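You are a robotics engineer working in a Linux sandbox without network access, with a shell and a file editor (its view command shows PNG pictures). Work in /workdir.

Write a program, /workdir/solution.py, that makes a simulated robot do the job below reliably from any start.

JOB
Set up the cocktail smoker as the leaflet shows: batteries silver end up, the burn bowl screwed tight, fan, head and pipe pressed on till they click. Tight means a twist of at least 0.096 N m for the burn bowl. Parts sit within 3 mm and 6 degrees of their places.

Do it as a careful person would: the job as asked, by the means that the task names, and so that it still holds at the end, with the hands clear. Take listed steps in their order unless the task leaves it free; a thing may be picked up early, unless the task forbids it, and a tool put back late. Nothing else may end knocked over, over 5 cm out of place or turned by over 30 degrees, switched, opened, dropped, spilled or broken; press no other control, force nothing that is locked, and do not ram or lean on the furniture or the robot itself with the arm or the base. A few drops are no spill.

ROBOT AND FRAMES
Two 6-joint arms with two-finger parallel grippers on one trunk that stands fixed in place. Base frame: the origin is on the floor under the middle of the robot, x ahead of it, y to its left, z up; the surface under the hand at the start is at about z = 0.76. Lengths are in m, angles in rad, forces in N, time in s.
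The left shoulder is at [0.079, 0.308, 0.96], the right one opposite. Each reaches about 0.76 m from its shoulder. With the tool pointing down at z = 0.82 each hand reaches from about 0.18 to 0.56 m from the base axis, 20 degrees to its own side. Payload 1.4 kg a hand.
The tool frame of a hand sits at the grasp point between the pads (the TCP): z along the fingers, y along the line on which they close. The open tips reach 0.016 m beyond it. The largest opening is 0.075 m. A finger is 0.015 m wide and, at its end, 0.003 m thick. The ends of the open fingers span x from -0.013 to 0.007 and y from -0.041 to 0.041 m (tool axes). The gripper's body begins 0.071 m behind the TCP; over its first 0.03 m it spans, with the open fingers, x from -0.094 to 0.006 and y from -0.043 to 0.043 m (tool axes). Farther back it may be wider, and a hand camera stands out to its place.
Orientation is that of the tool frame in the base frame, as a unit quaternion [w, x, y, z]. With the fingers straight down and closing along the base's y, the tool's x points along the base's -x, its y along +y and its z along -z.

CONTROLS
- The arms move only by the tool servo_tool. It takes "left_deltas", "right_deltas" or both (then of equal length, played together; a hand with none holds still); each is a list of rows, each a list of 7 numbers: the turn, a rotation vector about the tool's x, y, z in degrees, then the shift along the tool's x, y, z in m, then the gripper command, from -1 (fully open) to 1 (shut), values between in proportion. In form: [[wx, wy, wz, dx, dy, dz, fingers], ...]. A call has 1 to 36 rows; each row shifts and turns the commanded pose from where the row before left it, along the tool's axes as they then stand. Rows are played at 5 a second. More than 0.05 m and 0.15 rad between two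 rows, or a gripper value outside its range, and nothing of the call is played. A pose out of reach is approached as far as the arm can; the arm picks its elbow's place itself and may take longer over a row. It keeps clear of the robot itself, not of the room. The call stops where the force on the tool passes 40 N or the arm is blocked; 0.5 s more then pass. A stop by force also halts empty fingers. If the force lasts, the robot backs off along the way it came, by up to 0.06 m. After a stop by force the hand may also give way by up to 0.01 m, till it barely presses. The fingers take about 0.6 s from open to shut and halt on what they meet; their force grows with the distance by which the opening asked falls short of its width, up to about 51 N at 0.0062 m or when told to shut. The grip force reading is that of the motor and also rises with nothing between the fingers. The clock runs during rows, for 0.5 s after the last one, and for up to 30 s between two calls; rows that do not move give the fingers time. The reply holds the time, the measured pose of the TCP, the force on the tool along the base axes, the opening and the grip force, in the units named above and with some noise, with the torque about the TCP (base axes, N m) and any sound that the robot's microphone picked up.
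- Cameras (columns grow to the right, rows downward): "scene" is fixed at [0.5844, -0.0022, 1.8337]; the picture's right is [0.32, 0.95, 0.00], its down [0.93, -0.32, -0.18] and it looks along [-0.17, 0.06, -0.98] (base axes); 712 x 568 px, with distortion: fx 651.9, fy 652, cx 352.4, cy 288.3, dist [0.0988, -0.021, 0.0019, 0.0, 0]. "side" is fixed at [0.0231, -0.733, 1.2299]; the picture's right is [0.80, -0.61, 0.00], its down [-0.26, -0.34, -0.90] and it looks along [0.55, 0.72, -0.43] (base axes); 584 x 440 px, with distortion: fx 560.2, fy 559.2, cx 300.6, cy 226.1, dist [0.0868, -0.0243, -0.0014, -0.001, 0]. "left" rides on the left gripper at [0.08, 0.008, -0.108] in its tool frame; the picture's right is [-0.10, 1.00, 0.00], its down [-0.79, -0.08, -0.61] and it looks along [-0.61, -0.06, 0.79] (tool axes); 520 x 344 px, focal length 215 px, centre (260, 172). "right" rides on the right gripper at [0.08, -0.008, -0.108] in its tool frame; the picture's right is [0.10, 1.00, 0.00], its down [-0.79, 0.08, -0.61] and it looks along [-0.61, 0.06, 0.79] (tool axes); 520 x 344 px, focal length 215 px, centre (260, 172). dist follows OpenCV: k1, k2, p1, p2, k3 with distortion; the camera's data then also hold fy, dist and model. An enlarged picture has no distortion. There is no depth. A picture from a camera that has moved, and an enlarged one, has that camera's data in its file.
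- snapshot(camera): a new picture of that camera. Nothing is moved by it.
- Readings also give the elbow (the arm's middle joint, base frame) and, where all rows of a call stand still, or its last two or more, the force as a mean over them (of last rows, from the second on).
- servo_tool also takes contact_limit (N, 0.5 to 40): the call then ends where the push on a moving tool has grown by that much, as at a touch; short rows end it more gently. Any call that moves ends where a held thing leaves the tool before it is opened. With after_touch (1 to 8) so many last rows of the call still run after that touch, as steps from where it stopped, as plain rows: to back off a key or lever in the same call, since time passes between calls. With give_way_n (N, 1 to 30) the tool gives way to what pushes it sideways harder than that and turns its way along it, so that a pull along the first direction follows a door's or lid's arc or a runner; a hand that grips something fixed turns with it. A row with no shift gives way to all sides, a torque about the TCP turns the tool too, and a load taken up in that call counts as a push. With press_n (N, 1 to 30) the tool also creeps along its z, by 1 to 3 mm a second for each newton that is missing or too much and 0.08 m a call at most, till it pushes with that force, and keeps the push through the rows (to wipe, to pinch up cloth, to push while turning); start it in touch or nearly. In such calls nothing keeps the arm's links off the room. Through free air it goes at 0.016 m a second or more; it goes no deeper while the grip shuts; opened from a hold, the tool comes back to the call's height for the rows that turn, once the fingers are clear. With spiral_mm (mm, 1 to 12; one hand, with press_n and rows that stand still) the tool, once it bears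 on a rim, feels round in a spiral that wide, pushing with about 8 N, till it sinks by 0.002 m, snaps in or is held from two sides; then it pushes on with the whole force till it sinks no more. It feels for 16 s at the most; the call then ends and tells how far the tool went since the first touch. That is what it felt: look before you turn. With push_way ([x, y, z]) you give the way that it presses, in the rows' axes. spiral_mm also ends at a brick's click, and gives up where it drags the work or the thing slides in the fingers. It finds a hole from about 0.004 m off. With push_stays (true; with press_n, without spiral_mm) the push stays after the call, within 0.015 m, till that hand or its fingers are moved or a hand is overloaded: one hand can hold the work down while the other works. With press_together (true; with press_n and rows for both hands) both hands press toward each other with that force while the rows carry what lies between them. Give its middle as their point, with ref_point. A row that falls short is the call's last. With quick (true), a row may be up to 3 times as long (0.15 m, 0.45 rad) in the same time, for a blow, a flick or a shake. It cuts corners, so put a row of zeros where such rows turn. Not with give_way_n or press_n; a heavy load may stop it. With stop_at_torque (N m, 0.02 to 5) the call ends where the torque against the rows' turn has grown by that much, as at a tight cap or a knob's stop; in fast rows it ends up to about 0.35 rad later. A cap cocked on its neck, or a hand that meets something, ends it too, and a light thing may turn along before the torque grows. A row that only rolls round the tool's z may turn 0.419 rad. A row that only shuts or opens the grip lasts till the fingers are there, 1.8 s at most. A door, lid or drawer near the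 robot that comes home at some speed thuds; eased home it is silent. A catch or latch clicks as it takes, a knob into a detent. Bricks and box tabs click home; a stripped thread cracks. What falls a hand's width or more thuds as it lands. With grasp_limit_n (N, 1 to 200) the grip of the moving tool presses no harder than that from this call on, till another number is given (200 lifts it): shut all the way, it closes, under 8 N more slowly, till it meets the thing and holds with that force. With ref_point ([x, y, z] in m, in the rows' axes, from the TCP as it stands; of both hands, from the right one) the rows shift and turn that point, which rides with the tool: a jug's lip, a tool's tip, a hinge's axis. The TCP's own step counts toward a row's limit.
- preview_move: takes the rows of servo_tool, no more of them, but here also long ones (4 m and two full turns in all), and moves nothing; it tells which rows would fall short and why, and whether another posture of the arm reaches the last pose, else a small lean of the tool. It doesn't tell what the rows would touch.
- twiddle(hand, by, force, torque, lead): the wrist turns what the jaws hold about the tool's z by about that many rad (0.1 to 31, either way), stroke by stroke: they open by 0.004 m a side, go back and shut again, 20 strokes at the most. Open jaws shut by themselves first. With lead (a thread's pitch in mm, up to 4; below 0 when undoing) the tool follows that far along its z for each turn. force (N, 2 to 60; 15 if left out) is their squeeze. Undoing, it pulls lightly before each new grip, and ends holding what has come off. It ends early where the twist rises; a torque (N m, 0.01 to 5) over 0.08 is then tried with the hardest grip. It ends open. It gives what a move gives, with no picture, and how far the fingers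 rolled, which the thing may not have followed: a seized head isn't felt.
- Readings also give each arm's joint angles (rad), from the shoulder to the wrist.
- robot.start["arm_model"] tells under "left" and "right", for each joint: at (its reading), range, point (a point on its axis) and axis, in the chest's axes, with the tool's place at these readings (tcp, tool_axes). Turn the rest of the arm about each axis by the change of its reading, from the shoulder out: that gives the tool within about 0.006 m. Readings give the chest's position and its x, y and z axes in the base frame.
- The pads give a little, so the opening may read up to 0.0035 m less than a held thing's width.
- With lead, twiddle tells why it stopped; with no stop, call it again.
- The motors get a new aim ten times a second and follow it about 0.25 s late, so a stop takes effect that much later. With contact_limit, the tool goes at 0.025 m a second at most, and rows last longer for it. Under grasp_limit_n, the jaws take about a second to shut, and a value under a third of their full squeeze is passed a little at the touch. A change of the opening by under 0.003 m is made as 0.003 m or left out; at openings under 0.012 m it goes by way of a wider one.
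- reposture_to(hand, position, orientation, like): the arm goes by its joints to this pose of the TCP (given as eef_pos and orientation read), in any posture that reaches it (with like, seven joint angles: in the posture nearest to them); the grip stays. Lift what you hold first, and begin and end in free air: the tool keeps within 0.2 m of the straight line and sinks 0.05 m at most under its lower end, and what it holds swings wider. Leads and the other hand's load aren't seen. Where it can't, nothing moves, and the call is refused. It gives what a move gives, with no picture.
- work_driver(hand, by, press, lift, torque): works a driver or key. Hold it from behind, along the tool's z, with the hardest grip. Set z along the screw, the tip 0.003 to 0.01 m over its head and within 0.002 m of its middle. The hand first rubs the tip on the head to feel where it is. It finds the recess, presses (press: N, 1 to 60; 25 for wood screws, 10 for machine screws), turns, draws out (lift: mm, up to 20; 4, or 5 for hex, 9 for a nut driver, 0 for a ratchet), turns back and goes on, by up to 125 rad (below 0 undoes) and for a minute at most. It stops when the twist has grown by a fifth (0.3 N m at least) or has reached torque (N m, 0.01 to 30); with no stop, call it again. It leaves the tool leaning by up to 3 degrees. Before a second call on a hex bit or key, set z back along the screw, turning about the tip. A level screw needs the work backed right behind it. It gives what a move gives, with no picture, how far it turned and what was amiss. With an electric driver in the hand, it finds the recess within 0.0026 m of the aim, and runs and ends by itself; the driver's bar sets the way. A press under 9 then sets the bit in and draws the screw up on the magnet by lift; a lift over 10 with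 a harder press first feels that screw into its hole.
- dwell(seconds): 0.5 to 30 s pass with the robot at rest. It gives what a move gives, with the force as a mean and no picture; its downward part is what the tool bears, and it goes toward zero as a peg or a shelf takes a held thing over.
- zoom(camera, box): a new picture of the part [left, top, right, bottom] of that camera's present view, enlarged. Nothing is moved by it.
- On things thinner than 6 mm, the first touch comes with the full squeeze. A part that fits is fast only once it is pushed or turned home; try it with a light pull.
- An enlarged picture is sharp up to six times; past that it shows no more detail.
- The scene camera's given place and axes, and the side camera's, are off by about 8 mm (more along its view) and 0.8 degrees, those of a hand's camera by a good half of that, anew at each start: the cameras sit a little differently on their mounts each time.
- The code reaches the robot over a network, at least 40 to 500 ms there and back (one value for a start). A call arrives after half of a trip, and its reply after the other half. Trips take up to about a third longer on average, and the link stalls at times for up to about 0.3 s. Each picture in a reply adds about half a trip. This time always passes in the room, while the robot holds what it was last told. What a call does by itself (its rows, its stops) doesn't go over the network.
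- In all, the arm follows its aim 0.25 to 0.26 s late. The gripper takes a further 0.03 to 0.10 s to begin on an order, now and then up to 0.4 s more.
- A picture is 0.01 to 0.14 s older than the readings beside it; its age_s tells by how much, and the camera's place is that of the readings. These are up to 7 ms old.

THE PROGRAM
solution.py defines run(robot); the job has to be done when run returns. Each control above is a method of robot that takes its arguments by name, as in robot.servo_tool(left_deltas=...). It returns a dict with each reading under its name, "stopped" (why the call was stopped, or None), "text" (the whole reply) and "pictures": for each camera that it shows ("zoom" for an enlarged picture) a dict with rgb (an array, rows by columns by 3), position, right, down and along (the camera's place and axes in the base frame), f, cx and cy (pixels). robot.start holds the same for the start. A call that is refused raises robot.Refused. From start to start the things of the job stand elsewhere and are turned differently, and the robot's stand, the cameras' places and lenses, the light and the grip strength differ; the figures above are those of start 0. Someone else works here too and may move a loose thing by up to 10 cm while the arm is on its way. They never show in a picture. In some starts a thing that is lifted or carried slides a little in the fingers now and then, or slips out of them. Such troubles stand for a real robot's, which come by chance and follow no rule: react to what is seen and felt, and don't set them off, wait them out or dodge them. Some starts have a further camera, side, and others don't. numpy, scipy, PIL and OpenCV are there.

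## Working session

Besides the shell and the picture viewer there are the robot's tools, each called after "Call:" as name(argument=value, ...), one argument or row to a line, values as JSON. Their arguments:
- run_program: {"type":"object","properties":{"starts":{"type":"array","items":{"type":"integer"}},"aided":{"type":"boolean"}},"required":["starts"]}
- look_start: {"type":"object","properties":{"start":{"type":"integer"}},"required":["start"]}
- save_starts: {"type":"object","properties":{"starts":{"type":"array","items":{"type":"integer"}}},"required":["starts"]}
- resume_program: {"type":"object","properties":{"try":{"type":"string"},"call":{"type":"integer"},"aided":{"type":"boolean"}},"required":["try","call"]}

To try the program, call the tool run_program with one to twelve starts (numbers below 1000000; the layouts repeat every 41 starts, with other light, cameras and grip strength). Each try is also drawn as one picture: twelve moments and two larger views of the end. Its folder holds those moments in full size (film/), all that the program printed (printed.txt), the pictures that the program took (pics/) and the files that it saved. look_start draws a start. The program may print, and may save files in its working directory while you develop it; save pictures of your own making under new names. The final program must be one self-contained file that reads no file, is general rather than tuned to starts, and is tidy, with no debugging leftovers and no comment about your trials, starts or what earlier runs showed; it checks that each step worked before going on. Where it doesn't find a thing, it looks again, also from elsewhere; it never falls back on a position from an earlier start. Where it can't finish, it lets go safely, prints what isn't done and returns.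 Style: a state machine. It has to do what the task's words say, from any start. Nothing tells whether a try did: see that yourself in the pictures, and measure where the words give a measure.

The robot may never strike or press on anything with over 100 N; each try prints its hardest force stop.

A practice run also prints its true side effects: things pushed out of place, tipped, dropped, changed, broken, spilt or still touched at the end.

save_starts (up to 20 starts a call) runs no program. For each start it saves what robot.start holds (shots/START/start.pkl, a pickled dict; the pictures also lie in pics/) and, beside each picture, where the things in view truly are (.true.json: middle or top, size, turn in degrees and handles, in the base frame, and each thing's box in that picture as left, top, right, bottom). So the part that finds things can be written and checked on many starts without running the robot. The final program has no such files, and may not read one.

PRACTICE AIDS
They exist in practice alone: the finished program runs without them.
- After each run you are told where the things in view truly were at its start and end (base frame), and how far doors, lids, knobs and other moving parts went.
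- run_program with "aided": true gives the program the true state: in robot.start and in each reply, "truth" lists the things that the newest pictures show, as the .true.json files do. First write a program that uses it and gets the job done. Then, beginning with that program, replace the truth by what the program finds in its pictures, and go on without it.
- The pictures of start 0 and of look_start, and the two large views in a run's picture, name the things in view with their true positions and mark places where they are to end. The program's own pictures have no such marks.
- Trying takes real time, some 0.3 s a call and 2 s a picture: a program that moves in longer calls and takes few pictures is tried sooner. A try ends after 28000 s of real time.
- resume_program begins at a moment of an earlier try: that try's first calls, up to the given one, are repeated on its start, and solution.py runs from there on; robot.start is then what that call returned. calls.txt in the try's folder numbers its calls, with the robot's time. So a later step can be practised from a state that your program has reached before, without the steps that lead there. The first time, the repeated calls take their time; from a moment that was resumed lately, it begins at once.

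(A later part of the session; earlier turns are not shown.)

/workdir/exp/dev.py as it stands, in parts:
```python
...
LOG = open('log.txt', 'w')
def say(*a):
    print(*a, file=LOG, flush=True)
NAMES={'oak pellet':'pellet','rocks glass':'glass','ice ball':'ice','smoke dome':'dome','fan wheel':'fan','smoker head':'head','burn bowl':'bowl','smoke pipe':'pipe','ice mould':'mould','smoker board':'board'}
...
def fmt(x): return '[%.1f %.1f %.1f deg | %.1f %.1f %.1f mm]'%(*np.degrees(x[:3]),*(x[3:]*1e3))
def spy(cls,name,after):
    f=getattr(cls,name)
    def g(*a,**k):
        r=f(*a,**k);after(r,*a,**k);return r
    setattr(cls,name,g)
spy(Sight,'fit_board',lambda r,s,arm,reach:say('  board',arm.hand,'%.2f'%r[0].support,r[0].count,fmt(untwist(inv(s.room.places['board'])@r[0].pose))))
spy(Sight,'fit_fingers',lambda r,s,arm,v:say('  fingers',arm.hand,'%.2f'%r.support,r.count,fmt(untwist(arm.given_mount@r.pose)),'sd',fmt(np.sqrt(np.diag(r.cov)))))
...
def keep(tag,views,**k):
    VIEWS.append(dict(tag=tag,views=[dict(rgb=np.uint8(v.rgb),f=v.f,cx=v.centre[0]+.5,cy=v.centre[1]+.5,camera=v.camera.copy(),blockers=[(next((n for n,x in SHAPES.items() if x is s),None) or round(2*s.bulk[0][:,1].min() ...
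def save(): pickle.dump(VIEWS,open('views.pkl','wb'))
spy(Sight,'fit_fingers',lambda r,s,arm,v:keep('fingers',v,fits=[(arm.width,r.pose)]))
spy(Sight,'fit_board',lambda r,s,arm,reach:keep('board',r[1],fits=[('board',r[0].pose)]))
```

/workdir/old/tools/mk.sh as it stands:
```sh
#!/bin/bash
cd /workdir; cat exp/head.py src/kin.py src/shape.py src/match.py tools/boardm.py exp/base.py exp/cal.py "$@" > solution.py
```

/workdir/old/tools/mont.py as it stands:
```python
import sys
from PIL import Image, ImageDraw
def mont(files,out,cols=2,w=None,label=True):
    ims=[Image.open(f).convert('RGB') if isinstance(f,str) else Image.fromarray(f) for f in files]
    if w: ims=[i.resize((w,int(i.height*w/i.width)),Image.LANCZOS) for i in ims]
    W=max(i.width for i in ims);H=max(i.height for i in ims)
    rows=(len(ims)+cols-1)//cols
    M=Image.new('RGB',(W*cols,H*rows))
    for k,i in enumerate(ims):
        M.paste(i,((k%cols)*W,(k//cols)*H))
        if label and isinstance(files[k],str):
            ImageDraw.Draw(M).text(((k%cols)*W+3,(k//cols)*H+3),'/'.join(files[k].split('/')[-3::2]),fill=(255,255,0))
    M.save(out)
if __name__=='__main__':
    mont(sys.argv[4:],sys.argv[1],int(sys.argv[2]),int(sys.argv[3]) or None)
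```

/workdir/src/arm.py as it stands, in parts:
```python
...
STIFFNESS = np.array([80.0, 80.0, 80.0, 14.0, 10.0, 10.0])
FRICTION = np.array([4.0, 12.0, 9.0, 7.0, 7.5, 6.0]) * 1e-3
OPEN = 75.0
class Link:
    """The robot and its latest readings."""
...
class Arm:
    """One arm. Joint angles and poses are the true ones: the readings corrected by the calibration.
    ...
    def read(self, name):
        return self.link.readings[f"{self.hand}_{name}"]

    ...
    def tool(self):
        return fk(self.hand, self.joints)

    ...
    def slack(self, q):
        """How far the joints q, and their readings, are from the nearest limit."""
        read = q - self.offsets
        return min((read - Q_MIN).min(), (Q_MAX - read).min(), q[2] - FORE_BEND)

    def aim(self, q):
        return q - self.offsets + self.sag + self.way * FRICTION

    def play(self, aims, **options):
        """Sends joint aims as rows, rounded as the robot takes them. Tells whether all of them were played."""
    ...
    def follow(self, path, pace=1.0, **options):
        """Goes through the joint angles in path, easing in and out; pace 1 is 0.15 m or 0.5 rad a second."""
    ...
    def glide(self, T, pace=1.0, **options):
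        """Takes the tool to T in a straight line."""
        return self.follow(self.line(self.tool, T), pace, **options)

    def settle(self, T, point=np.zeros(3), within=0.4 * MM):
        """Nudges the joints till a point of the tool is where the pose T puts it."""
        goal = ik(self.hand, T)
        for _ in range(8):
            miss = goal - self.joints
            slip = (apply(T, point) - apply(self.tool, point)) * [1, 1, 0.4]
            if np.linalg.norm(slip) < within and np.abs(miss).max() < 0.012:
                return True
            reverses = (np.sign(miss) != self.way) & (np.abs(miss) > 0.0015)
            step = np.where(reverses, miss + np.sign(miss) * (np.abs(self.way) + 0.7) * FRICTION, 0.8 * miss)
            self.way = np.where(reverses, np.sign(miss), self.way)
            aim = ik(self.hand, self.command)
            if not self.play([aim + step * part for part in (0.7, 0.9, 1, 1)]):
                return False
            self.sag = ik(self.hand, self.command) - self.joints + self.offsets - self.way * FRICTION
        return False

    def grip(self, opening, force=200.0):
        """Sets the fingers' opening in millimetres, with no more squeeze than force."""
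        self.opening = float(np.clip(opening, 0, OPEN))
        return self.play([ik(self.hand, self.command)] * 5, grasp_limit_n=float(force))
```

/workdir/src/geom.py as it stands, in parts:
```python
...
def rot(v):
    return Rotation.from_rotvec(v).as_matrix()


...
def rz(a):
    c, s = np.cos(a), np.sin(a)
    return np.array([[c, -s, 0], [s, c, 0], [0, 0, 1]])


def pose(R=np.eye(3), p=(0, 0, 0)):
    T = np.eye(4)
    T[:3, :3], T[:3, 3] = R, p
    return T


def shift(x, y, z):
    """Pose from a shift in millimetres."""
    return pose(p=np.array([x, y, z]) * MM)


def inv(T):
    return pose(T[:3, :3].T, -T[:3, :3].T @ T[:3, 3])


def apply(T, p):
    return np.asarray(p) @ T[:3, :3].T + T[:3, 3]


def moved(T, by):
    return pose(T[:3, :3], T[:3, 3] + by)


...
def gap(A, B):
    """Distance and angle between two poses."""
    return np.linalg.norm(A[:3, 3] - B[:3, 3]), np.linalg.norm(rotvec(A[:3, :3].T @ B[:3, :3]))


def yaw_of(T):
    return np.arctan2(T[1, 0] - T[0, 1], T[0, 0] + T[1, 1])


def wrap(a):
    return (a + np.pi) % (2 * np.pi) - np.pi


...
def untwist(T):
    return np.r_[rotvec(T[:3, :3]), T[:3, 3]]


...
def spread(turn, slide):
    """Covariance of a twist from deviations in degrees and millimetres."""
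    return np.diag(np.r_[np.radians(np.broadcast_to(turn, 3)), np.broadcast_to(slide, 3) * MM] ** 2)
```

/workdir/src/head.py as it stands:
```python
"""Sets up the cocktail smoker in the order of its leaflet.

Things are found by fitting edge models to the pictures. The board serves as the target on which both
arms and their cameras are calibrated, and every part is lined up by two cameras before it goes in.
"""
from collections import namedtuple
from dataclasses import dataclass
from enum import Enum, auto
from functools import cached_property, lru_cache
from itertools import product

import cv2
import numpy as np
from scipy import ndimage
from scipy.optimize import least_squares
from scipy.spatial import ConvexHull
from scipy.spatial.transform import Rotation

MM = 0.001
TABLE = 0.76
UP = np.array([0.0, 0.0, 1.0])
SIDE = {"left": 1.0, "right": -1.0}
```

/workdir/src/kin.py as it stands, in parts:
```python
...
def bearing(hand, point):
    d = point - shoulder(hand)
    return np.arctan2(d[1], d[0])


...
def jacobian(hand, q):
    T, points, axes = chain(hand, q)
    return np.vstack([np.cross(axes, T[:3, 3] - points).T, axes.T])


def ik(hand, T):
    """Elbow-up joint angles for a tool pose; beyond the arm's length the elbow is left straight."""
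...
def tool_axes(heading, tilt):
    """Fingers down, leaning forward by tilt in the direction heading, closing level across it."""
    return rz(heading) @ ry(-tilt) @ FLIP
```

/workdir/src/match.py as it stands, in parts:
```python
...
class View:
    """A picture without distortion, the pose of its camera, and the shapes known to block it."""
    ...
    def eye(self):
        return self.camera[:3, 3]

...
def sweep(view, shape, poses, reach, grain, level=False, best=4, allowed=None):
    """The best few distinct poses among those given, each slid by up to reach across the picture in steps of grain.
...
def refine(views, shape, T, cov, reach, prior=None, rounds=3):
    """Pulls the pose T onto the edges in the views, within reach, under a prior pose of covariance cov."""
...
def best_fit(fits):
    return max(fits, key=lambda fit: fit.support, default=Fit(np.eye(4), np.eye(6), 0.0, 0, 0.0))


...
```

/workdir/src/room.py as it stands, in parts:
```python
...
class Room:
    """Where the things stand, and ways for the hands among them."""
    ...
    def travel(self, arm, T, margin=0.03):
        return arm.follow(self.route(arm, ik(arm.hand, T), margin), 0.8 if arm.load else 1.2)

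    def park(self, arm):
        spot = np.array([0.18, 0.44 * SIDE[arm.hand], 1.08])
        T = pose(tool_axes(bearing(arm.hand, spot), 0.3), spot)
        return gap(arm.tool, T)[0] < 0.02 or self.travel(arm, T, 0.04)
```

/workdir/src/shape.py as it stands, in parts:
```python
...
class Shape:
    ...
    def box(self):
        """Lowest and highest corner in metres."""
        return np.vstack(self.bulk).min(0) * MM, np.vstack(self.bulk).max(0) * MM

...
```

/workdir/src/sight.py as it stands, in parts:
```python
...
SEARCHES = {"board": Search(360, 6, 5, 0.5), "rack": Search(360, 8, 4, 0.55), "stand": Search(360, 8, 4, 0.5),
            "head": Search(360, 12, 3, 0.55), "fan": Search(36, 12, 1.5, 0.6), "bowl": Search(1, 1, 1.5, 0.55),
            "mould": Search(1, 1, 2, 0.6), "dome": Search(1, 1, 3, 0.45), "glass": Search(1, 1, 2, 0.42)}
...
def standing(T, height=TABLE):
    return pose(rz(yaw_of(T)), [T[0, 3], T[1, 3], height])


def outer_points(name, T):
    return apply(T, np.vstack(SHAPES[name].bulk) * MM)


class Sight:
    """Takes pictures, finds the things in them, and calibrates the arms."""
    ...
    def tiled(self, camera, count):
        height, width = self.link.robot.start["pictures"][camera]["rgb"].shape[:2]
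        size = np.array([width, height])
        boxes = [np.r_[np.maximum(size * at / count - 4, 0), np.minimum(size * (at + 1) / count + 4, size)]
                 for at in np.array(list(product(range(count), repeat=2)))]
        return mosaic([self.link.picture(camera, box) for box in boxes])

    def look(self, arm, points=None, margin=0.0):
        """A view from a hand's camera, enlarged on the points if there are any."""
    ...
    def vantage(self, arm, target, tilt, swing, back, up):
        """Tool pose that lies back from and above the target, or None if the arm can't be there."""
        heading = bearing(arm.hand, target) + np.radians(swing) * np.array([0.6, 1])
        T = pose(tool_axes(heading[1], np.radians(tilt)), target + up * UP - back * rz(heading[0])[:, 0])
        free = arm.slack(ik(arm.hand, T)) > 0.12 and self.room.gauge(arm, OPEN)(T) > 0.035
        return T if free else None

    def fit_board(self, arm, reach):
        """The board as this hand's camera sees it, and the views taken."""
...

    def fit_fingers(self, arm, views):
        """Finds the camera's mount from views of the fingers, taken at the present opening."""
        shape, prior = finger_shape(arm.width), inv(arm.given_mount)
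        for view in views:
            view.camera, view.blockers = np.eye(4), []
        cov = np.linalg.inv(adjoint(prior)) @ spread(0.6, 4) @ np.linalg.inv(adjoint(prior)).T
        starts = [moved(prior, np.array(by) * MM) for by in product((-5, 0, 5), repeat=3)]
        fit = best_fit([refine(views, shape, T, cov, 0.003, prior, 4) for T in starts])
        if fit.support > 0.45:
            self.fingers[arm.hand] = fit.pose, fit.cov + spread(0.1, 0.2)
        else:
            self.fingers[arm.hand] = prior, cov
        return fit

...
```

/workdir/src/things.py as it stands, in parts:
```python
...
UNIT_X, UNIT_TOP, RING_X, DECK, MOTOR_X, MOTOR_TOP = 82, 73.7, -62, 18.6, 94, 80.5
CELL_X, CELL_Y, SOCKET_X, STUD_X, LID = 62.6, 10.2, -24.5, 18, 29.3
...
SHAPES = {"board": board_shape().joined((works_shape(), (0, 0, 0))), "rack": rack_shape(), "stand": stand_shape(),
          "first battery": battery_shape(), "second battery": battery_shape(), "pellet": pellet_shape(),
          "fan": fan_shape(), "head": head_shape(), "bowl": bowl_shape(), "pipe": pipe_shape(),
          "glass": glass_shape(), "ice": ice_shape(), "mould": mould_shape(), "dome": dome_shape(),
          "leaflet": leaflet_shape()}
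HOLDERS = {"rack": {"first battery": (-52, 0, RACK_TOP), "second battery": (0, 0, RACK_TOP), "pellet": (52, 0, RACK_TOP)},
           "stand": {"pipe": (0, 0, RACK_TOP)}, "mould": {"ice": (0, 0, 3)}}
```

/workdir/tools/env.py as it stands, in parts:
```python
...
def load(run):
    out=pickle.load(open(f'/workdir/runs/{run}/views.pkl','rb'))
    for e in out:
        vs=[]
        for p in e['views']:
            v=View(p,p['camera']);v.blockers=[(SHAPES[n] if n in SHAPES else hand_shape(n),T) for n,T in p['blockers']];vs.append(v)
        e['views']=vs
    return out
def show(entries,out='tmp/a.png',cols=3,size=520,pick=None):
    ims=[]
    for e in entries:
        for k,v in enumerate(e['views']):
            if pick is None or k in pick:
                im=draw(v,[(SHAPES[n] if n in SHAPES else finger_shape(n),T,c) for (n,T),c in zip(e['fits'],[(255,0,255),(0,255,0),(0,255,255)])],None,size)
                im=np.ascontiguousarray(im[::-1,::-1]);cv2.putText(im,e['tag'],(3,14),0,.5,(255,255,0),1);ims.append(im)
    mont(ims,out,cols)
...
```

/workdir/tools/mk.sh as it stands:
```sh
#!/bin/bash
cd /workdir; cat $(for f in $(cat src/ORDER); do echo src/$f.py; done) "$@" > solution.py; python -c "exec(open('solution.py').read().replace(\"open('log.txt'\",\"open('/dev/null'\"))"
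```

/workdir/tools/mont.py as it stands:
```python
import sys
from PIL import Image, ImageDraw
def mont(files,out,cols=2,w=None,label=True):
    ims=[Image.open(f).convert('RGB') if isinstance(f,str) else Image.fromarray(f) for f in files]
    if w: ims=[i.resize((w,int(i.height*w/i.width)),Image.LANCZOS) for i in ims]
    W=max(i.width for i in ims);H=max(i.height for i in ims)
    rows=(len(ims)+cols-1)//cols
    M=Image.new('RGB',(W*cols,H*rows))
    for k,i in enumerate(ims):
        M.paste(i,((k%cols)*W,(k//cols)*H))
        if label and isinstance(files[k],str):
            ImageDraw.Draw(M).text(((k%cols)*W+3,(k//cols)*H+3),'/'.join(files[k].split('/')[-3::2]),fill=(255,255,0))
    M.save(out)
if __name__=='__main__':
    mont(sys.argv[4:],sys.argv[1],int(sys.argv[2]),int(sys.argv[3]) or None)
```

```bash
cd /workdir && python - <<'E'
s=open('src/arm.py').read()
s=s.replace('''    def grip(''','''    def lean(self, T, point, forces):
        """Keeps the tool at T while a point of it bears down with each of the forces in turn."""
        q = ik(self.hand, T)
        give = jacobian(self.hand, q).T @ np.r_[-UP, np.cross(T[:3, :3] @ point, -UP)] / STIFFNESS
        return self.play([self.aim(q) + force * give for force in forces])

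    def grip(''')
open('src/arm.py','w').write(s)
s=open('src/sight.py').read()
s=s.replace('''    def fit_fingers(''','''    def locate(self, views, name, T, reach, slack):
        """Fit of a thing that is within reach of the pose T and leans off it by about slack degrees."""
        shape = SHAPES[name]
        yaws = {"fan": (0, 9, 18, 27), "head": (-8, -4, 0, 4, 8), "pipe": (-6, -3, 0, 3, 6)}.get(name, (0,))
        poses = [T @ pose(rz(a)) for a in np.radians(yaws)]
        starts = [T] + sweep(views[0], shape, poses, reach, 0.8 * MM, best=3)
        cov = spread((slack, slack, 5), 4)
        return best_fit([refine(views, shape, S, cov, 0.002, rounds=4) for S in starts])

    def relate(self, arm, name, T, reach):
        """A close view of a thing near T, with the camera put right by the board; and the board as that arm has it."""
        fit, _ = self.fit_board(arm, 0.008)
        B = fit.pose if fit.support > 0.55 else self.room.places["board"]
        view = self.look(arm, outer_points(name, B @ inv(self.room.places["board"]) @ T), reach)
        view.camera = self.room.places["board"] @ inv(B) @ view.camera
        return view, B

    def fit_fingers(''')
open('src/sight.py','w').write(s)
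E
cat > src/job.py <<'E'


# ---------------------------------------------------------------- the job

@dataclass(frozen=True)
class Part:
    """How a part is held and where it goes; lengths in millimetres, forces in newtons."""
    base: str
    seat: tuple
    sink: float
    width: float
    tips: float
    push: float = 0
    axis: float = 0
    keyed: bool = False
    squeeze: float = 35
    free: float = 20


PARTS = {
    "first battery": Part("board", (CELL_X, CELL_Y, 50), 26.4, 14.2, 35, push=10),
    "second battery": Part("board", (CELL_X, -CELL_Y, 50), 26.4, 14.2, 35, push=10),
    "fan": Part("board", (MOTOR_X, 0, 82), 9.5, 32, 2, push=28),
    "head": Part("board", (UNIT_X, 0, UNIT_TOP), 6, 18, 31.5, push=28, axis=SOCKET_X, keyed=True, squeeze=50),
}
PAD = np.array([-2, 0, 8]) * MM


class State(Enum):
    SURVEY = auto()
    CALIBRATE = auto()
    NEXT = auto()
    FIND = auto()
    APPROACH = auto()
    GRASP = auto()
    CARRY = auto()
    ALIGN = auto()
    INSERT = auto()
    PRESS = auto()
    RELEASE = auto()
    CHECK = auto()
    GIVE_UP = auto()
    DONE = auto()


def grip_pose(part, T, heading, tilt):
    R = tool_axes(heading, tilt)
    pad = apply(T, np.array([part.axis, 0, part.tips + 8 * np.cos(tilt) + 8.5 * np.sin(tilt)]) * MM)
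    return pose(R, pad - R @ PAD)


class Job:
    def __init__(self, robot):
        self.link = Link(robot)
        self.arms = {hand: Arm(self.link, hand) for hand in SIDE}
        self.room = Room(self.arms)
        self.sight = Sight(self.link, self.room)
        self.places = self.room.places
        self.todo = list(PARTS)
        self.riders = {rider for riders in HOLDERS.values() for rider in riders}
        self.arm = self.arms["right"]

    def run(self):
        state = State.SURVEY
        while state is not State.DONE:
            state = getattr(self, state.name.lower())()

    @property
    def name(self):
        return self.todo[0]

    @property
    def part(self):
        return PARTS[self.name]

    @property
    def other(self):
        return next(arm for arm in self.arms.values() if arm is not self.arm)

    @property
    def goal(self):
        return self.places[self.part.base] @ shift(*self.part.seat)

    def survey(self):
        for arm in self.arms.values():
            self.room.park(arm)
        self.sight.survey(View(self.sight.tiled("scene", 3), self.sight.scene), list(SEARCHES), self.riders)
        return State.CALIBRATE

    def calibrate(self):
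        for arm in self.arms.values():
            self.sight.calibrate(arm)
            self.room.park(arm)
        return State.NEXT

    def next(self):
        return State.APPROACH if self.todo else State.DONE

    def strain(self, arm, gauge, T, lift):
        """How ill a tool pose suits the arm, given that it has to come down to it from lift above."""
        slacks = [arm.slack(ik(arm.hand, moved(T, height * UP))) for height in (0, lift)]
        if min(slacks) < 0.08:
            return np.inf
        room = min(gauge(moved(T, height * UP)) for height in (0, 0.015))
        return 12 * max(0.5 - slacks[0], 0) + 12 * max(0.3 - slacks[1], 0) + max(0.008 - room, 0) / 0.003 + 20 * (room < 0.001)

    def plan(self, arm):
        """Cost, tilt, and the headings for picking and placing, of the best grip of this arm."""
        part, here, there = self.part, self.places[self.name], self.goal
        picking, placing = self.room.gauge(arm, part.width + 14), self.room.gauge(arm, part.width + 5, [self.name])
        swings, plans = np.radians(np.arange(-60, 61, 10)), []
        for tilt in np.radians(np.arange(0, 61, 5)):
            picks = bearing(arm.hand, here[:3, 3]) + swings
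            places = picks + wrap(yaw_of(there) - yaw_of(here)) if part.keyed else bearing(arm.hand, there[:3, 3]) + swings
            costs = [np.array([self.strain(arm, gauge, grip_pose(part, T, heading, tilt), lift) +
                               wrap(heading - bearing(arm.hand, T[:3, 3])) ** 2 for heading in headings])
                     for gauge, T, headings, lift in ((picking, here, picks, 0.05), (placing, there, places, (part.sink + 15) * MM))]
            i, j = [sum(costs).argmin()] * 2 if part.keyed else [cost.argmin() for cost in costs]
            plans.append((costs[0][i] + costs[1][j] + 5 * tilt, tilt, picks[i], places[j]))
        return min(plans)

    def approach(self):
        plans = {arm: self.plan(arm) for arm in self.arms.values()}
        self.arm = arm = min(plans, key=plans.get)
        _, self.tilt, self.pick_heading, self.place_heading = plans[arm]
        part = self.part
        arm.opening = min(part.width + 18, OPEN)
        above = SHAPES[self.name].box[1][2] - part.tips * MM + 0.012
        for reach, extra in ((0.02, 0.025), (0.005, 0)):
            T = moved(grip_pose(part, self.places[self.name], self.pick_heading, self.tilt), (above + extra) * UP)
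            self.room.travel(arm, T) if extra else arm.glide(T, 0.5)
            view = self.sight.look(arm, outer_points(self.name, self.places[self.name]), reach)
            fit = self.sight.locate([view], self.name, self.places[self.name], reach, 0.7)
            if fit.support < 0.55:
                return State.FIND
            self.places[self.name] = standing(fit.pose, fit.pose[2, 3])
        return State.GRASP

    def grasp(self):
        arm, part = self.arm, self.part
        T = grip_pose(part, self.places[self.name], self.pick_heading, self.tilt)
        arm.glide(moved(T, 0.003 * UP), 0.3)
        arm.settle(T, PAD, 0.7 * MM)
        arm.hold = inv(arm.tool) @ self.places[self.name]
        arm.grip(0, part.squeeze)
        if not -4.5 < arm.width - part.width < 2:
            return State.GIVE_UP
        arm.load = self.name
        self.riders.discard(self.name)
        del self.places[self.name]
        arm.glide(moved(arm.tool, part.free * MM * UP), 0.25)
        return State.CARRY

    def tool_for(self, P):
        """Tool pose that puts the held part at P; a round part may be turned in any way."""
        if not self.part.keyed:
            R = tool_axes(self.place_heading, self.tilt) @ self.arm.hold[:3, :3]
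            P = pose(rot(np.cross(R[:, 2], P[:3, 2])) @ R, P[:3, 3])
        return P @ inv(self.arm.hold)

    def watch(self):
        """Puts the free hand where its camera sees the part's place from the side."""
        arm, target = self.other, self.goal[:3, 3] + 0.02 * UP
        for swing, back in product((25, 10, 0), (0.19, 0.24)):
            T = self.sight.vantage(arm, target, 25, -swing * SIDE[arm.hand], back, 0.085)
            if T is not None:
                arm.opening = OPEN
                return gap(arm.tool, T)[0] < 0.04 or self.room.travel(arm, T)

    def carry(self):
        self.watch()
        self.room.travel(self.arm, self.tool_for(self.goal @ shift(0, 0, self.part.sink + 15)))
        self.seen_from = np.eye(4)
        return State.ALIGN

    def measure(self, T, reach, slack):
        """Fit of the part near T by both cameras. Notes how the working arm's frame lies to the board's."""
        (view, B), (side_view, _) = (self.sight.relate(arm, self.name, T, reach) for arm in (self.arm, self.other))
        self.seen_from = B @ inv(self.places["board"])
        return self.sight.locate([view, side_view], self.name, T, reach, slack)

    def align(self):
        arm, part = self.arm, self.part
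        for turn, height in enumerate((4, 2.5, 2.5, 2.5)):
            fit = self.measure(inv(self.seen_from) @ arm.tool @ arm.hold, 0.004 if turn else 0.01, 2)
            if fit.support < 0.5:
                return State.GIVE_UP
            arm.hold = inv(arm.tool) @ self.seen_from @ fit.pose
            miss = untwist(inv(self.goal) @ fit.pose)
            if turn and np.hypot(*miss[3:5]) < 0.5 * MM:
                break
            T = self.tool_for(self.seen_from @ self.goal @ shift(0, 0, part.sink + height))
            if gap(arm.tool, T)[0] > 0.005:
                arm.glide(T, 0.2)
            arm.settle(T, arm.hold[:3, 3])
        return State.INSERT

    def insert(self):
        arm, part = self.arm, self.part
        T = self.tool_for(self.seen_from @ self.goal)
        arm.glide(moved(T, (part.sink - 5) * MM * UP), 0.06)
        arm.glide(T, 0.12)
        return State.PRESS

    def press(self):
        arm, part = self.arm, self.part
        T = self.tool_for(self.seen_from @ self.goal)
        force = 0
        while force < part.push:
            arm.lean(moved(T, (arm.tool[2, 3] - T[2, 3]) * UP), PAD, force + np.array([1, 2, 3, 4, 4, 4]))
            force += 4
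        arm.lean(moved(T, (arm.tool[2, 3] - T[2, 3]) * UP), PAD, np.linspace(force, 0, 8))
        return State.RELEASE

    def release(self):
        arm = self.arm
        self.places[self.name] = inv(self.seen_from) @ arm.tool @ arm.hold
        arm.grip(self.part.width + 6)
        arm.load = None
        arm.glide(moved(arm.tool, (SHAPES[self.name].box[1][2] - self.part.tips * MM + 0.01) * UP), 0.25)
        return State.CHECK

    def check(self):
        self.arm.grip(OPEN)
        fit = self.measure(self.places[self.name], 0.008, 2)
        self.places[self.name] = fit.pose
        self.todo.pop(0)
        return State.NEXT

    def find(self):
        return State.GIVE_UP

    def give_up(self):
        print("Not done:", ", ".join(self.todo))
        return State.DONE


def run(robot):
    Job(robot).run()
E
echo head geom kin shape things match arm room sight job > src/ORDER
python - <<'E'
s=open('/workdir/exp/dev.py').read()
s=s.replace("spy(Sight,'fit_fingers',lambda r,s,arm,v:keep('fingers',v,fits=[(arm.width,r.pose)]))\n","").replace("spy(Sight,'fit_board',lambda r,s,arm,reach:keep('board',r[1],fits=[('board',r[0].pose)]))\n","")
s=s.replace("spy(Sight,'fit_board',lambda r,s,arm,reach:say(","spy(Sight,'fit_board',lambda r,s,arm,reach:(r[0].support<.7 or VERBOSE) and say(")
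s+='''VERBOSE=0
J=None
def on_locate(r,s,views,name,T,*a):
    keep(name+' '+STATE,views,fits=[(name,r.pose)])
    say('  locate',name,'%.2f'%r.support,r.count,'moved',fmt(untwist(inv(T)@r.pose)),*(('goal',fmt(untwist(inv(J.goal)@r.pose))) if len(views)>1 else ()))
spy(Sight,'locate',on_locate)
def on_play(r,a,aims,**k):
    R=a.link.readings
    known=('t:','left_','right_','chest','truth')
    extra=[l for l in R['text'].splitlines() if not l.startswith(known)]
    if extra or not r: say('   !!',a.hand,R['stopped'],extra)
    if STATE in LOUD and J and a is J.arm:
        P=inv(J.goal)@inv(J.seen_from)@a.tool@a.hold
        say('    play',fmt(untwist(P)),'F',np.array(R.get(a.hand+'_mean force',a.read('force'))),'M',a.read('moment'),'w %.1f'%a.width)
LOUD=('insert','press')
spy(Arm,'play',on_play)
spy(Arm,'settle',lambda r,a,T,point=np.zeros(3),within=0:say('  settle',r,(apply(a.tool,point)-apply(T,point))*1e3))
spy(Arm,'grip',lambda r,a,*x:say('  grip',x,'%.1f'%a.width,a.read('grip_force')))
spy(Job,'plan',lambda r,j,arm:np.isfinite(r[0]) and say('  plan',arm.hand,'%.1f'%r[0],np.degrees(r[1:])))
STATE=''
def wrap_state(n):
    f=getattr(Job,n)
    def g(j):
        global STATE,J
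        STATE,J=n,j
        if n!='next': say('==',n,j.todo[:1],'t',j.link.readings['t'],'real %.0f'%(time.time()-T0))
        return f(j)
    setattr(Job,n,g)
for st in State:
    if hasattr(Job,st.name.lower()): wrap_state(st.name.lower())
T0=time.time()
_run=run
def run(robot):
    try: _run(robot)
    except Exception: say(traceback.format_exc());raise
    finally:
        save()
        if J: say('end',*(n+fmt(untwist(inv(J.places['board'])@T)) for n,T in J.places.items() if n in PARTS and n not in J.todo),'board',J.places.get('board',np.eye(4))[:3,3]*1e3,sep='\\n  ')
'''
open('/workdir/exp/dev.py','w').write(s)
E
tools/mk.sh exp/dev.py
```

```text
(no output)
```

Call:
run_program(
  starts=[0],
)

```text
start 0: the program crashed; ended at 114 s after 88 calls; force stops 0; side effects: none; picture: runs/012_start0/film.png
truly, at the start (base frame, m): battery middle [0.517, -0.176, 0.799], turned -90.0 degrees; battery middle [0.516, -0.228, 0.799], turned -90.0 degrees; oak pellet middle [0.516, -0.28, 0.789], turned -90.0 degrees; rocks glass middle [0.466, 0.255, 0.792], turned -93.0 degrees; ice ball middle [0.486, 0.369, 0.783], turned -103.0 degrees; smoke dome middle [0.651, 0.307, 0.825], turned -105.0 degrees; fan wheel middle [0.439, -0.176, 0.767], turned -88.0 degrees; smoker head middle [0.402, -0.26, 0.782], turned -96.0 degrees; burn bowl middle [0.377, -0.368, 0.773], turned -105.0 degrees; smoke pipe middle [0.623, -0.338, 0.815], turned 72.0 degrees; parts holder middle [0.516, -0.228, 0.774], turned -90.0 degrees; ice mould middle [0.486, 0.369, 0.765], turned -103.0 degrees; smoker board middle [0.546, 0.009, 0.806], turned -94.0 degrees; parts holder middle [0.623, -0.339, 0.791], turned -108.0 degrees
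truly, at the end (base frame, m): battery middle [0.446, -0.158, 0.774], turned -61.0 degrees; battery middle [0.514, -0.229, 0.799], turned -89.0 degrees; oak pellet middle [0.515, -0.281, 0.789], turned -89.0 degrees; rocks glass middle [0.466, 0.255, 0.792], turned -93.0 degrees; ice ball middle [0.486, 0.369, 0.783], turned -103.0 degrees; smoke dome middle [0.651, 0.307, 0.825], turned -105.0 degrees; fan wheel middle [0.431, -0.188, 0.767], turned -67.0 degrees; smoker head middle [0.402, -0.26, 0.782], turned -96.0 degrees; burn bowl middle [0.377, -0.368, 0.773], turned -105.0 degrees; smoke pipe middle [0.623, -0.338, 0.815], turned 72.0 degrees; parts holder middle [0.514, -0.229, 0.774], turned -89.0 degrees; smoker board middle [0.546, 0.009, 0.806], turned -94.0 degrees; parts holder middle [0.623, -0.339, 0.791], turned -108.0 degrees; leaflet middle [0.721, -0.013, 0.905], turned -95.0 degrees; ice mould middle [0.486, 0.369, 0.765], turned -103.0 degrees
Not done: first battery, second battery, fan, head
Traceback (most recent call last):
  File "solution.py", line 1487, in run
    if J: say('end',*(n+fmt(untwist(inv(J.places['board'])@T)) for n,T in J.places.items() if n in PARTS and n not in J.todo),'board',J.places.get('board',np.eye(4))[:3,3]*1e3,sep='\n  ')
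          ~~~^^^^^^^^^^^^^^^^^^^^^^^^^^^^^^^^^^^^^^^^^^^^^^^^^^^^^^^^^^^^^^^^^^^^^^^^^^^^^^^^^^^^^^^^^^^^^^^^^^^^^^^^^^^^^^^^^^^^^^^^^^^^^^^^^^^^^^^^^^^^^^^^^^^^^^^^^^^^^^^^^^^^^^^^^^^^^^
TypeError: say() got an unexpected keyword argument 'sep'
```

```bash
cd /workdir && cat runs/012_start0/log.txt
```

```text
== survey ['first battery'] t 0.0 real 0
   !! left None ["left joints allow a turn about the tool's z of: [1.745, -1.745]"]
   !! right None ["right joints allow a turn about the tool's z of: [1.745, -1.571]"]
== calibrate ['first battery'] t 5.9 real 23
   !! left None ["left joints allow a turn about the tool's z of: [2.094, -2.094]"]
   !! left None ["left joints allow a turn about the tool's z of: [2.793, -1.396]"]
   !! left None ["left joints allow a turn about the tool's z of: [1.047, -2.967]"]
   !! left None ["left joints allow a turn about the tool's z of: [2.094, -2.094]"]
   !! left None ["left joints allow a turn about the tool's z of: [2.094, -2.094]"]
  fingers left 0.81 358 [0.4 -0.6 -0.1 deg | -0.4 1.4 -4.0 mm] sd [0.1 0.1 0.1 deg | 0.1 0.0 0.1 mm]
   !! left None ["left joints allow a turn about the tool's z of: [2.269, -2.269]"]
   !! right None ["right joints allow a turn about the tool's z of: [2.094, -2.094]"]
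   !! right None ["right joints allow a turn about the tool's z of: [2.793, -1.396]"]
   !! right None ["right joints allow a turn about the tool's z of: [1.222, -2.967]"]
   !! right None ["right joints allow a turn about the tool's z of: [2.094, -2.094]"]
   !! right None ["right joints allow a turn about the tool's z of: [2.094, -2.094]"]
  fingers right 0.83 366 [0.1 -0.4 -0.2 deg | 4.2 -6.1 -3.8 mm] sd [0.1 0.1 0.1 deg | 0.1 0.0 0.1 mm]
   !! right None ["right joints allow a turn about the tool's z of: [0.873, -1.047]"]
== approach ['first battery'] t 78.4 real 89
  plan left 4.9 [ 45.   -44.08 -33.5 ]
  plan right 3.6 [30.   27.29 28.47]
   !! right None ["right joints allow a turn about the tool's z of: [2.269, -1.92]"]
  locate first battery 0.86 75 moved [0.0 -0.3 0.0 deg | -0.9 1.8 -1.3 mm]
   !! right None ["right joints allow a turn about the tool's z of: [2.269, -1.92]"]
  locate first battery 0.84 74 moved [0.2 -0.2 0.0 deg | -0.2 1.1 -1.0 mm]
== grasp ['first battery'] t 87.4 real 98
   !! right None ["right joints allow a turn about the tool's z of: [2.269, -1.92]"]
   !! right None ["right joints allow a turn about the tool's z of: [2.269, -1.92]"]
   !! right None ["right joints allow a turn about the tool's z of: [2.269, -1.92]"]
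   !! right None ["right joints allow a turn about the tool's z of: [2.269, -1.92]"]
   !! right None ["right joints allow a turn about the tool's z of: [2.269, -1.92]"]
   !! right None ["right joints allow a turn about the tool's z of: [2.269, -1.92]"]
   !! right None ["right joints allow a turn about the tool's z of: [2.269, -1.92]"]
   !! right None ["right joints allow a turn about the tool's z of: [2.269, -1.92]"]
   !! right None ["right joints allow a turn about the tool's z of: [2.269, -1.92]"]
  settle False [5.82 1.25 4.64]
   !! right None ["right joints allow a turn about the tool's z of: [2.269, -1.92]"]
  grip (0, 35) 12.7 26.8
   !! right None ["right joints allow a turn about the tool's z of: [2.269, -1.92]"]
== carry ['first battery'] t 105.0 real 112
   !! left None ["left joints allow a turn about the tool's z of: [1.396, -2.618]"]
   !! right stopped in row 5 (right hand): the held thing left the tool; the commanded pose is now the measured one ["right joints allow a turn about the tool's z of: [2.269, -1.92]", 'stopped in row 5 (right hand): the held thing left the tool; the commanded pose is now the measured one']
== align ['first battery'] t 111.9 real 120
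  locate first battery 0.28 177 moved [2.4 0.4 -0.0 deg | 0.1 0.6 1.4 mm] goal [0.1 -0.3 3.9 deg | 132.7 -50.4 58.1 mm]
== give_up ['first battery'] t 111.9 real 124
```

```bash
cd /workdir && python -c "
exec(open('tools/env.py').read())
E=load('012_start0');show(E,cols=2,size=520)"; ls runs/012_start0/film; tail -22 runs/012_start0/calls.txt
```

```text
00_0s.png
01_6s.png
02_31s.png
03_39s.png
04_49s.png
05_62s.png
06_67s.png
07_85s.png
08_91s.png
09_97s.png
10_110s.png
11_114s.png
67 87.5 s zoom
68 89.5 s servo_tool
69 90.9 s servo_tool
70 92.3 s servo_tool
71 93.8 s servo_tool
72 95.2 s servo_tool
73 96.7 s servo_tool
74 98.1 s servo_tool
75 99.5 s servo_tool
76 101.0 s servo_tool
77 103.2 s servo_tool
78 105.0 s servo_tool
79 109.8 s servo_tool
80 111.9 s servo_tool
81 112.0 s snapshot
82 112.6 s zoom
83 112.8 s zoom
84 113.0 s zoom
85 113.2 s snapshot
86 113.7 s zoom
87 113.8 s zoom
88 114.2 s zoom
```

View /workdir/runs/012_start0/film.png

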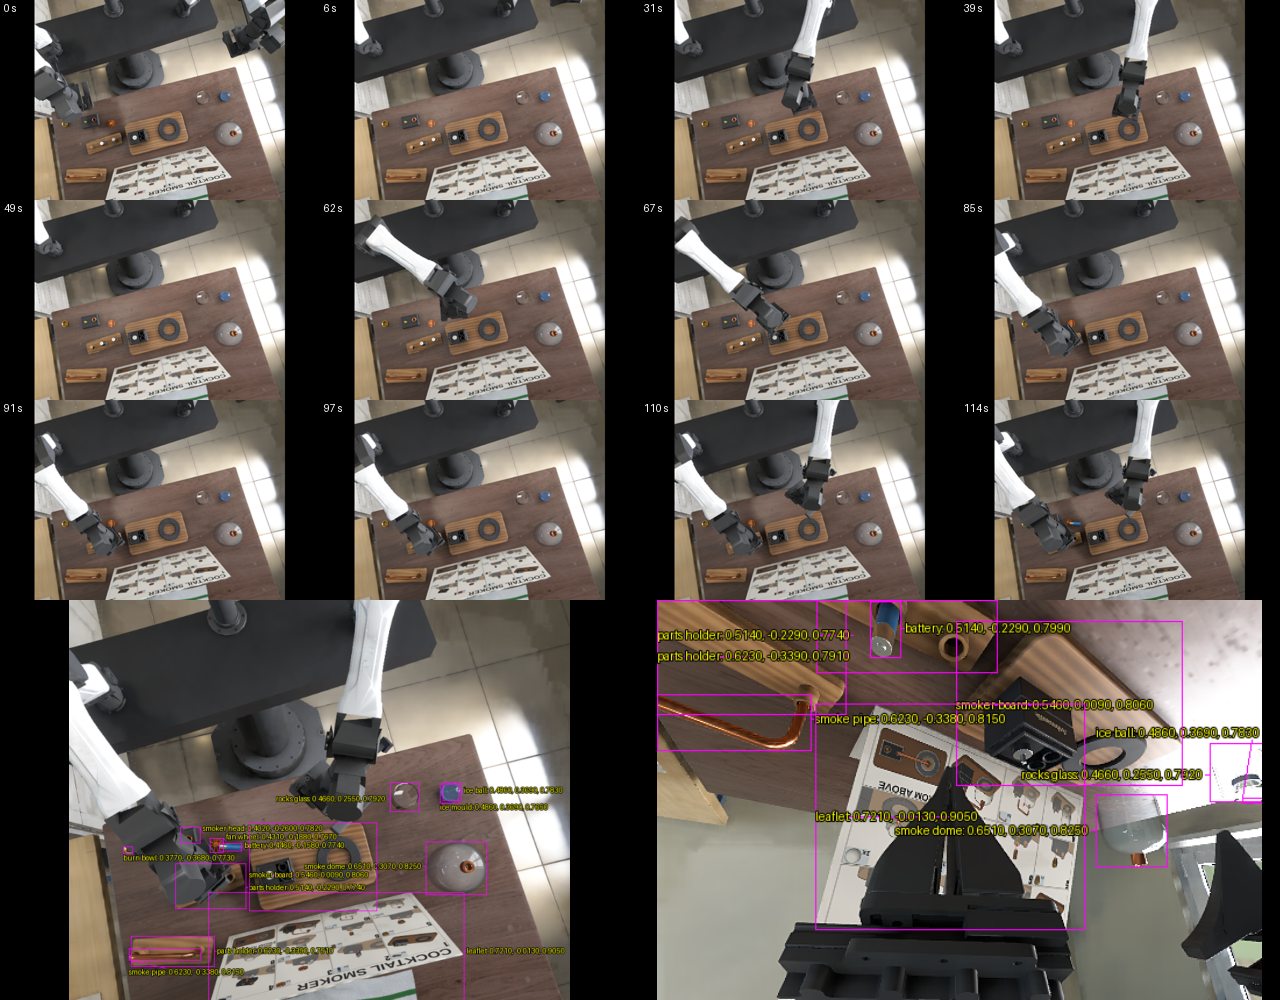

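```bash
cd /workdir && python - <<'E'
s=open('exp/dev.py').read()
s=s.replace("def say(*a):\n    print(*a, file=LOG, flush=True)","def say(*a,**k):\n    print(*a, file=LOG, flush=True,**k)").replace("known=('t:','left_','right_',","known=('t:','left_','right_','left joints allow','right joints allow',")
open('exp/dev.py','w').write(s)
E
cat > exp/e5.py <<'E'
def run(robot):
    L=Link(robot);h='right';a=Arm(L,h);rng=np.random.default_rng(1)
    P=np.array([.53,-.06,.96]);T0=pose(tool_axes(.45,.65),P);q0=ik(h,T0)
    a.follow(np.linspace(a.joints,q0,20))
    FR=np.array([4.5,13,7.5,5,6.5,4.5])*1e-3*[1,1,-1,1,1,1]
    def rep(tag,amps,n=7):
        say(tag);E=[]
        for k in range(n):
            T=moved(T0,rng.normal(size=3)*.0015);q=ik(h,T)
            a.play([q+FR*p for p in amps]);E.append(np.r_[(a.joints-q)*1e3,(a.tool[:3,3]-T[:3,3])*1e3]);say('   ',np.round(E[-1],1))
        say('  sd',np.round(np.std(E,0),1))
    alt=lambda amps,k:[*np.repeat(np.array(amps)*(-1)**np.arange(len(amps)),k),0]
    rep('2 rows 1.6..0.5',alt(np.linspace(1.6,.5,8),2))
    rep('1 row 2.5..0.5',alt(np.linspace(2.5,.5,16),1))
    rep('2 rows 2.2..0.4',alt(np.linspace(2.2,.4,14),2))
    rep('1 row 4..0.5',alt(np.linspace(4,.5,24),1))
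    say('amp')
    for amp in (.5,1,1.5,2,3):
        r=[]
        for sg in (1,-1):
            a.play([q0+FR*amp*sg]*3);r.append(a.joints)
        say(amp,np.round((2*FR*amp-(r[0]-r[1]))/2*1e3,1))
E
tools/mk.sh exp/dev.py exp/e5.py
```

```text
(no output)
```

Call:
run_program(
  starts=[0,3],
)

```text
start 0: the program ran to its end; ended at 157 s after 39 calls; force stops 0; side effects: none; picture: runs/013_start0/film.png
truly, at the start (base frame, m): battery middle [0.517, -0.176, 0.799], turned -90.0 degrees; battery middle [0.516, -0.228, 0.799], turned -90.0 degrees; oak pellet middle [0.516, -0.28, 0.789], turned -90.0 degrees; rocks glass middle [0.466, 0.255, 0.792], turned -93.0 degrees; ice ball middle [0.486, 0.369, 0.783], turned -103.0 degrees; smoke dome middle [0.651, 0.307, 0.825], turned -105.0 degrees; fan wheel middle [0.439, -0.176, 0.767], turned -88.0 degrees; smoker head middle [0.402, -0.26, 0.782], turned -96.0 degrees; burn bowl middle [0.377, -0.368, 0.773], turned -105.0 degrees; smoke pipe middle [0.623, -0.338, 0.815], turned 72.0 degrees; parts holder middle [0.516, -0.228, 0.774], turned -90.0 degrees; ice mould middle [0.486, 0.369, 0.765], turned -103.0 degrees; smoker board middle [0.546, 0.009, 0.806], turned -94.0 degrees; parts holder middle [0.623, -0.339, 0.791], turned -108.0 degrees
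truly, at the end (base frame, m): battery middle [0.517, -0.176, 0.799], turned -90.0 degrees; battery middle [0.516, -0.228, 0.799], turned -90.0 degrees; oak pellet middle [0.516, -0.28, 0.789], turned -90.0 degrees; rocks glass middle [0.466, 0.255, 0.792], turned -93.0 degrees; ice ball middle [0.486, 0.369, 0.783], turned -103.0 degrees; smoke dome middle [0.651, 0.307, 0.825], turned -105.0 degrees; fan wheel middle [0.439, -0.176, 0.767], turned -88.0 degrees; smoker head middle [0.402, -0.26, 0.782], turned -96.0 degrees; burn bowl middle [0.377, -0.368, 0.773], turned -105.0 degrees; smoke pipe middle [0.623, -0.338, 0.815], turned 72.0 degrees; smoker board middle [0.546, 0.009, 0.806], turned -94.0 degrees; leaflet middle [0.721, -0.013, 0.905], turned -95.0 degrees; parts holder middle [0.516, -0.228, 0.774], turned -90.0 degrees; ice mould middle [0.486, 0.369, 0.765], turned -103.0 degrees; parts holder middle [0.623, -0.339, 0.791], turned -108.0 degrees

start 3: the program ran to its end; ended at 163 s after 39 calls; force stops 0; side effects: none; picture: runs/013_start3/film.png
truly, at the start (base frame, m): battery middle [0.531, -0.216, 0.799], turned -80.0 degrees; battery middle [0.54, -0.268, 0.799], turned -80.0 degrees; oak pellet middle [0.549, -0.319, 0.789], turned -80.0 degrees; rocks glass middle [0.4, 0.235, 0.792], turned -108.0 degrees; ice ball middle [0.485, 0.312, 0.783], turned -88.0 degrees; smoke dome middle [0.651, 0.309, 0.825], turned -68.0 degrees; fan wheel middle [0.412, -0.186, 0.767], turned -111.0 degrees; smoker head middle [0.414, -0.325, 0.782], turned -93.0 degrees; burn bowl middle [0.506, -0.39, 0.773], turned -108.0 degrees; smoke pipe middle [0.709, -0.353, 0.815], turned 101.0 degrees; parts holder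 middle [0.54, -0.268, 0.774], turned -80.0 degrees; smoker board middle [0.538, -0.008, 0.806], turned -95.0 degrees; ice mould middle [0.485, 0.312, 0.765], turned -88.0 degrees; leaflet middle [0.704, -0.022, 0.905], turned -94.0 degrees
truly, at the end (base frame, m): battery middle [0.531, -0.216, 0.799], turned -80.0 degrees; battery middle [0.54, -0.268, 0.799], turned -80.0 degrees; oak pellet middle [0.549, -0.319, 0.789], turned -80.0 degrees; rocks glass middle [0.4, 0.235, 0.792], turned -108.0 degrees; ice ball middle [0.485, 0.312, 0.783], turned -88.0 degrees; smoke dome middle [0.651, 0.309, 0.825], turned -68.0 degrees; fan wheel middle [0.412, -0.186, 0.767], turned -111.0 degrees; smoker head middle [0.414, -0.325, 0.782], turned -93.0 degrees; burn bowl middle [0.506, -0.39, 0.773], turned -108.0 degrees; smoke pipe middle [0.709, -0.353, 0.815], turned 101.0 degrees; smoker board middle [0.538, -0.008, 0.806], turned -95.0 degrees; leaflet middle [0.704, -0.022, 0.905], turned -94.0 degrees; parts holder middle [0.54, -0.268, 0.774], turned -80.0 degrees; parts holder middle [0.709, -0.354, 0.791], turned -79.0 degrees; ice mould middle [0.485, 0.312, 0.765], turned -88.0 degrees
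```

```bash
cd /workdir && cat runs/013_start0/log.txt; grep -A7 -E "sd|amp" runs/013_start3/log.txt | grep -v "^    "
```

```text
2 rows 1.6..0.5
    [-1.7  1.4  1.8  2.2  0.6 -0.4 -0.3 -1.3 -1.6]
    [ 0.5 -0.4  7.6 -6.5  0.3 -0.6 -0.3  0.  -1.9]
    [ 0.8  1.3  5.3  0.4 -1.4 -1.3 -1.4 -0.1 -2.6]
    [ 3.1  4.  -2.8  3.4  0.3 -0.1 -0.8  1.4 -1.4]
    [ 0.8 -2.4  6.4 -7.5  1.3 -1.2  0.1  0.2 -0.3]
    [ 0.8 -2.2  3.5  0.9 -1.8  0.4 -1.2  0.2 -0.3]
    [-0.6  1.3  2.6  0.1 -3.1 -0.6 -0.6 -0.1 -1.6]
  sd [1.4 2.1 3.2 3.9 1.5 0.6 0.5 0.7 0.8]
1 row 2.5..0.5
    [ 0.7 -0.   0.9  1.8 -0.  -0.3 -0.7  0.1 -0.5]
    [ 1.3  1.8  0.3  3.   1.1 -2.1 -0.8  0.  -1.3]
    [ 0.4  1.8  4.  -1.3 -0.7 -0.4 -0.7 -0.  -2.2]
    [-0.5 -3.3 11.6 -8.2 -0.9  2.8 -0.7 -0.3 -1.6]
    [ 2.4  1.4 -2.1  3.  -1.5 -0.2 -0.9  1.2 -0.3]
    [-1.7 -0.5  3.7 -3.  -2.2  0.1  0.1 -0.5 -0.8]
    [-1.2  0.4  4.6 -0.2 -0.2  2.5 -0.7 -0.9 -1.9]
  sd [1.3 1.6 4.  3.7 1.  1.6 0.3 0.6 0.7]
2 rows 2.2..0.4
    [-0.2 -0.6  5.2 -2.1  0.1  0.8 -0.6 -0.4 -1.4]
    [ 0.3 -1.4  4.  -0.1  0.3  1.2 -0.8 -0.3 -0.7]
    [ 0.8 -0.7 -0.4  1.4 -1.4  0.2 -0.5  0.5  0.3]
    [-1.  -1.6  5.   1.2 -2.1 -3.3 -1.1 -0.9 -1.1]
    [-0.8  2.6 -2.5  6.7 -1.1  1.1 -0.7 -0.6 -1.2]
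    [-0.   2.2  2.6 -2.3  0.2  0.9 -0.1 -0.  -1.8]
    [-1.2  1.4  1.6 -2.3 -0.1 -0.2  0.4 -0.5 -1. ]
  sd [0.7 1.6 2.6 3.  0.9 1.5 0.5 0.4 0.6]
1 row 4..0.5
    [-0.2  2.3 -0.8  1.1 -0.6 -1.1 -0.  -0.1 -1. ]
    [ 1.5 -1.   4.9  1.4  3.2  4.  -1.5 -0.2 -1.4]
    [ 1.5 -0.1  4.8 -0.1 -0.   0.5 -1.3  0.3 -1.7]
    [-0.6  1.1  4.7 -0.8 -0.5  1.1 -0.7 -0.5 -2.2]
    [-0.4 -0.3  1.2  3.6 -2.3  1.8 -1.  -0.3 -0.7]
    [-2.  -1.5  4.8 -0.9 -0.4  1.2 -0.3 -1.2 -0.9]
    [-1.2  1.3  0.9  1.8 -3.5 -1.1 -0.5 -0.4 -1.2]
  sd [1.2 1.3 2.2 1.5 1.9 1.6 0.5 0.4 0.5]
amp
0.5 [ 1.5  6.5 -5.1  0.8  3.4  1.2]
1 [ 1.8 11.8 -4.2  0.6  3.7  0.5]
1.5 [ 4.  16.2 -6.9  3.1  4.1  3.3]
2 [ 6.  16.  -6.2  2.4  7.4  4.9]
3 [ 6.  17.  -5.4  3.5  5.9  3.6]
  sd [1.2 2.3 3.  1.8 2.  1.7 0.6 0.4 1.1]
1 row 2.5..0.5
--
  sd [0.6 2.4 3.6 2.7 1.5 1.8 0.6 0.3 1.9]
2 rows 2.2..0.4
--
  sd [0.8 4.  5.9 3.9 1.7 1.4 0.6 0.3 1.7]
1 row 4..0.5
--
  sd [1.  3.5 4.8 5.4 1.7 1.1 0.5 0.5 1.7]
amp
0.5 [ 2.2  6.  -7.7  2.7  3.1  2. ]
1 [ 2.2 12.2 -6.7  3.8  1.1  2.8]
1.5 [ 4.2 16.8 -6.2  2.3  5.6  4.3]
2 [ 5.  15.6 -5.2  4.2  3.4  5.4]
3 [  5.5  17.6 -10.7   9.1   4.3   6.2]
```

```bash
cd /workdir
python - <<'E'
s=open('src/arm.py').read()
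s=s.replace("[4.0, 12.0, 9.0, 7.0, 7.5, 6.0]","[5.0, 14.0, 6.5, 4.0, 5.5, 4.5]")
a=s.index("    def settle(");b=s.index("    def lean(")
s=s[:a]+'''    def settle(self, T, point, within):
        """Brings a point of the tool to where T puts it, with every joint's friction taken up for going on down."""
        goal = ik(self.hand, T)
        trend = ik(self.hand, moved(T, -0.01 * UP)) - goal
        self.way = np.where(np.abs(trend) > 0.002, np.sign(trend), np.where(self.way == 0, 1, self.way))
        back = self.way * (2 * FRICTION + 0.006)
        for _ in range(4):
            if not self.play([self.aim(goal) - back * part for part in (1, 1, 0.4, 0.15, 0, 0)]):
                return False
            miss = (apply(T, point) - apply(self.tool, point)) * [1, 1, 0.6]
            self.sag += (goal - self.joints) * np.clip(np.linalg.norm(miss) / 0.004, 0.4, 0.9)
            if np.linalg.norm(miss) < within:
                return True
        return False

'''+s[b:]
open('src/arm.py','w').write(s)
s=open('src/job.py').read()
s=s.replace('''        arm.glide(moved(T, 0.003 * UP), 0.3)
        arm.settle(T, PAD, 0.7 * MM)
''','''        arm.glide(moved(T, 0.004 * UP), 0.3)
        arm.settle(moved(T, 0.004 * UP), PAD, 1.5 * MM)
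        arm.glide(T, 0.1)
''')
a=s.index("        for turn, height in enumerate");b=s.index("        return State.INSERT")
s=s[:a]+'''        for reach in (0.01, 0.004):
            fit = self.measure(inv(self.seen_from) @ arm.tool @ arm.hold, reach, 2)
            if fit.support < 0.5:
                return State.GIVE_UP
            arm.hold = inv(arm.tool) @ self.seen_from @ fit.pose
            T = self.tool_for(self.seen_from @ self.goal @ shift(0, 0, part.sink + 3))
            if gap(arm.tool, T)[0] > 0.005:
                arm.glide(T, 0.2)
            arm.settle(T, arm.hold[:3, 3], 0.8 * MM)
'''+s[b:]
s=s.replace("free: float = 20","free: float = 25")
open('src/job.py','w').write(s)
E
tools/mk.sh exp/dev.py
```

```text
(no output)
```

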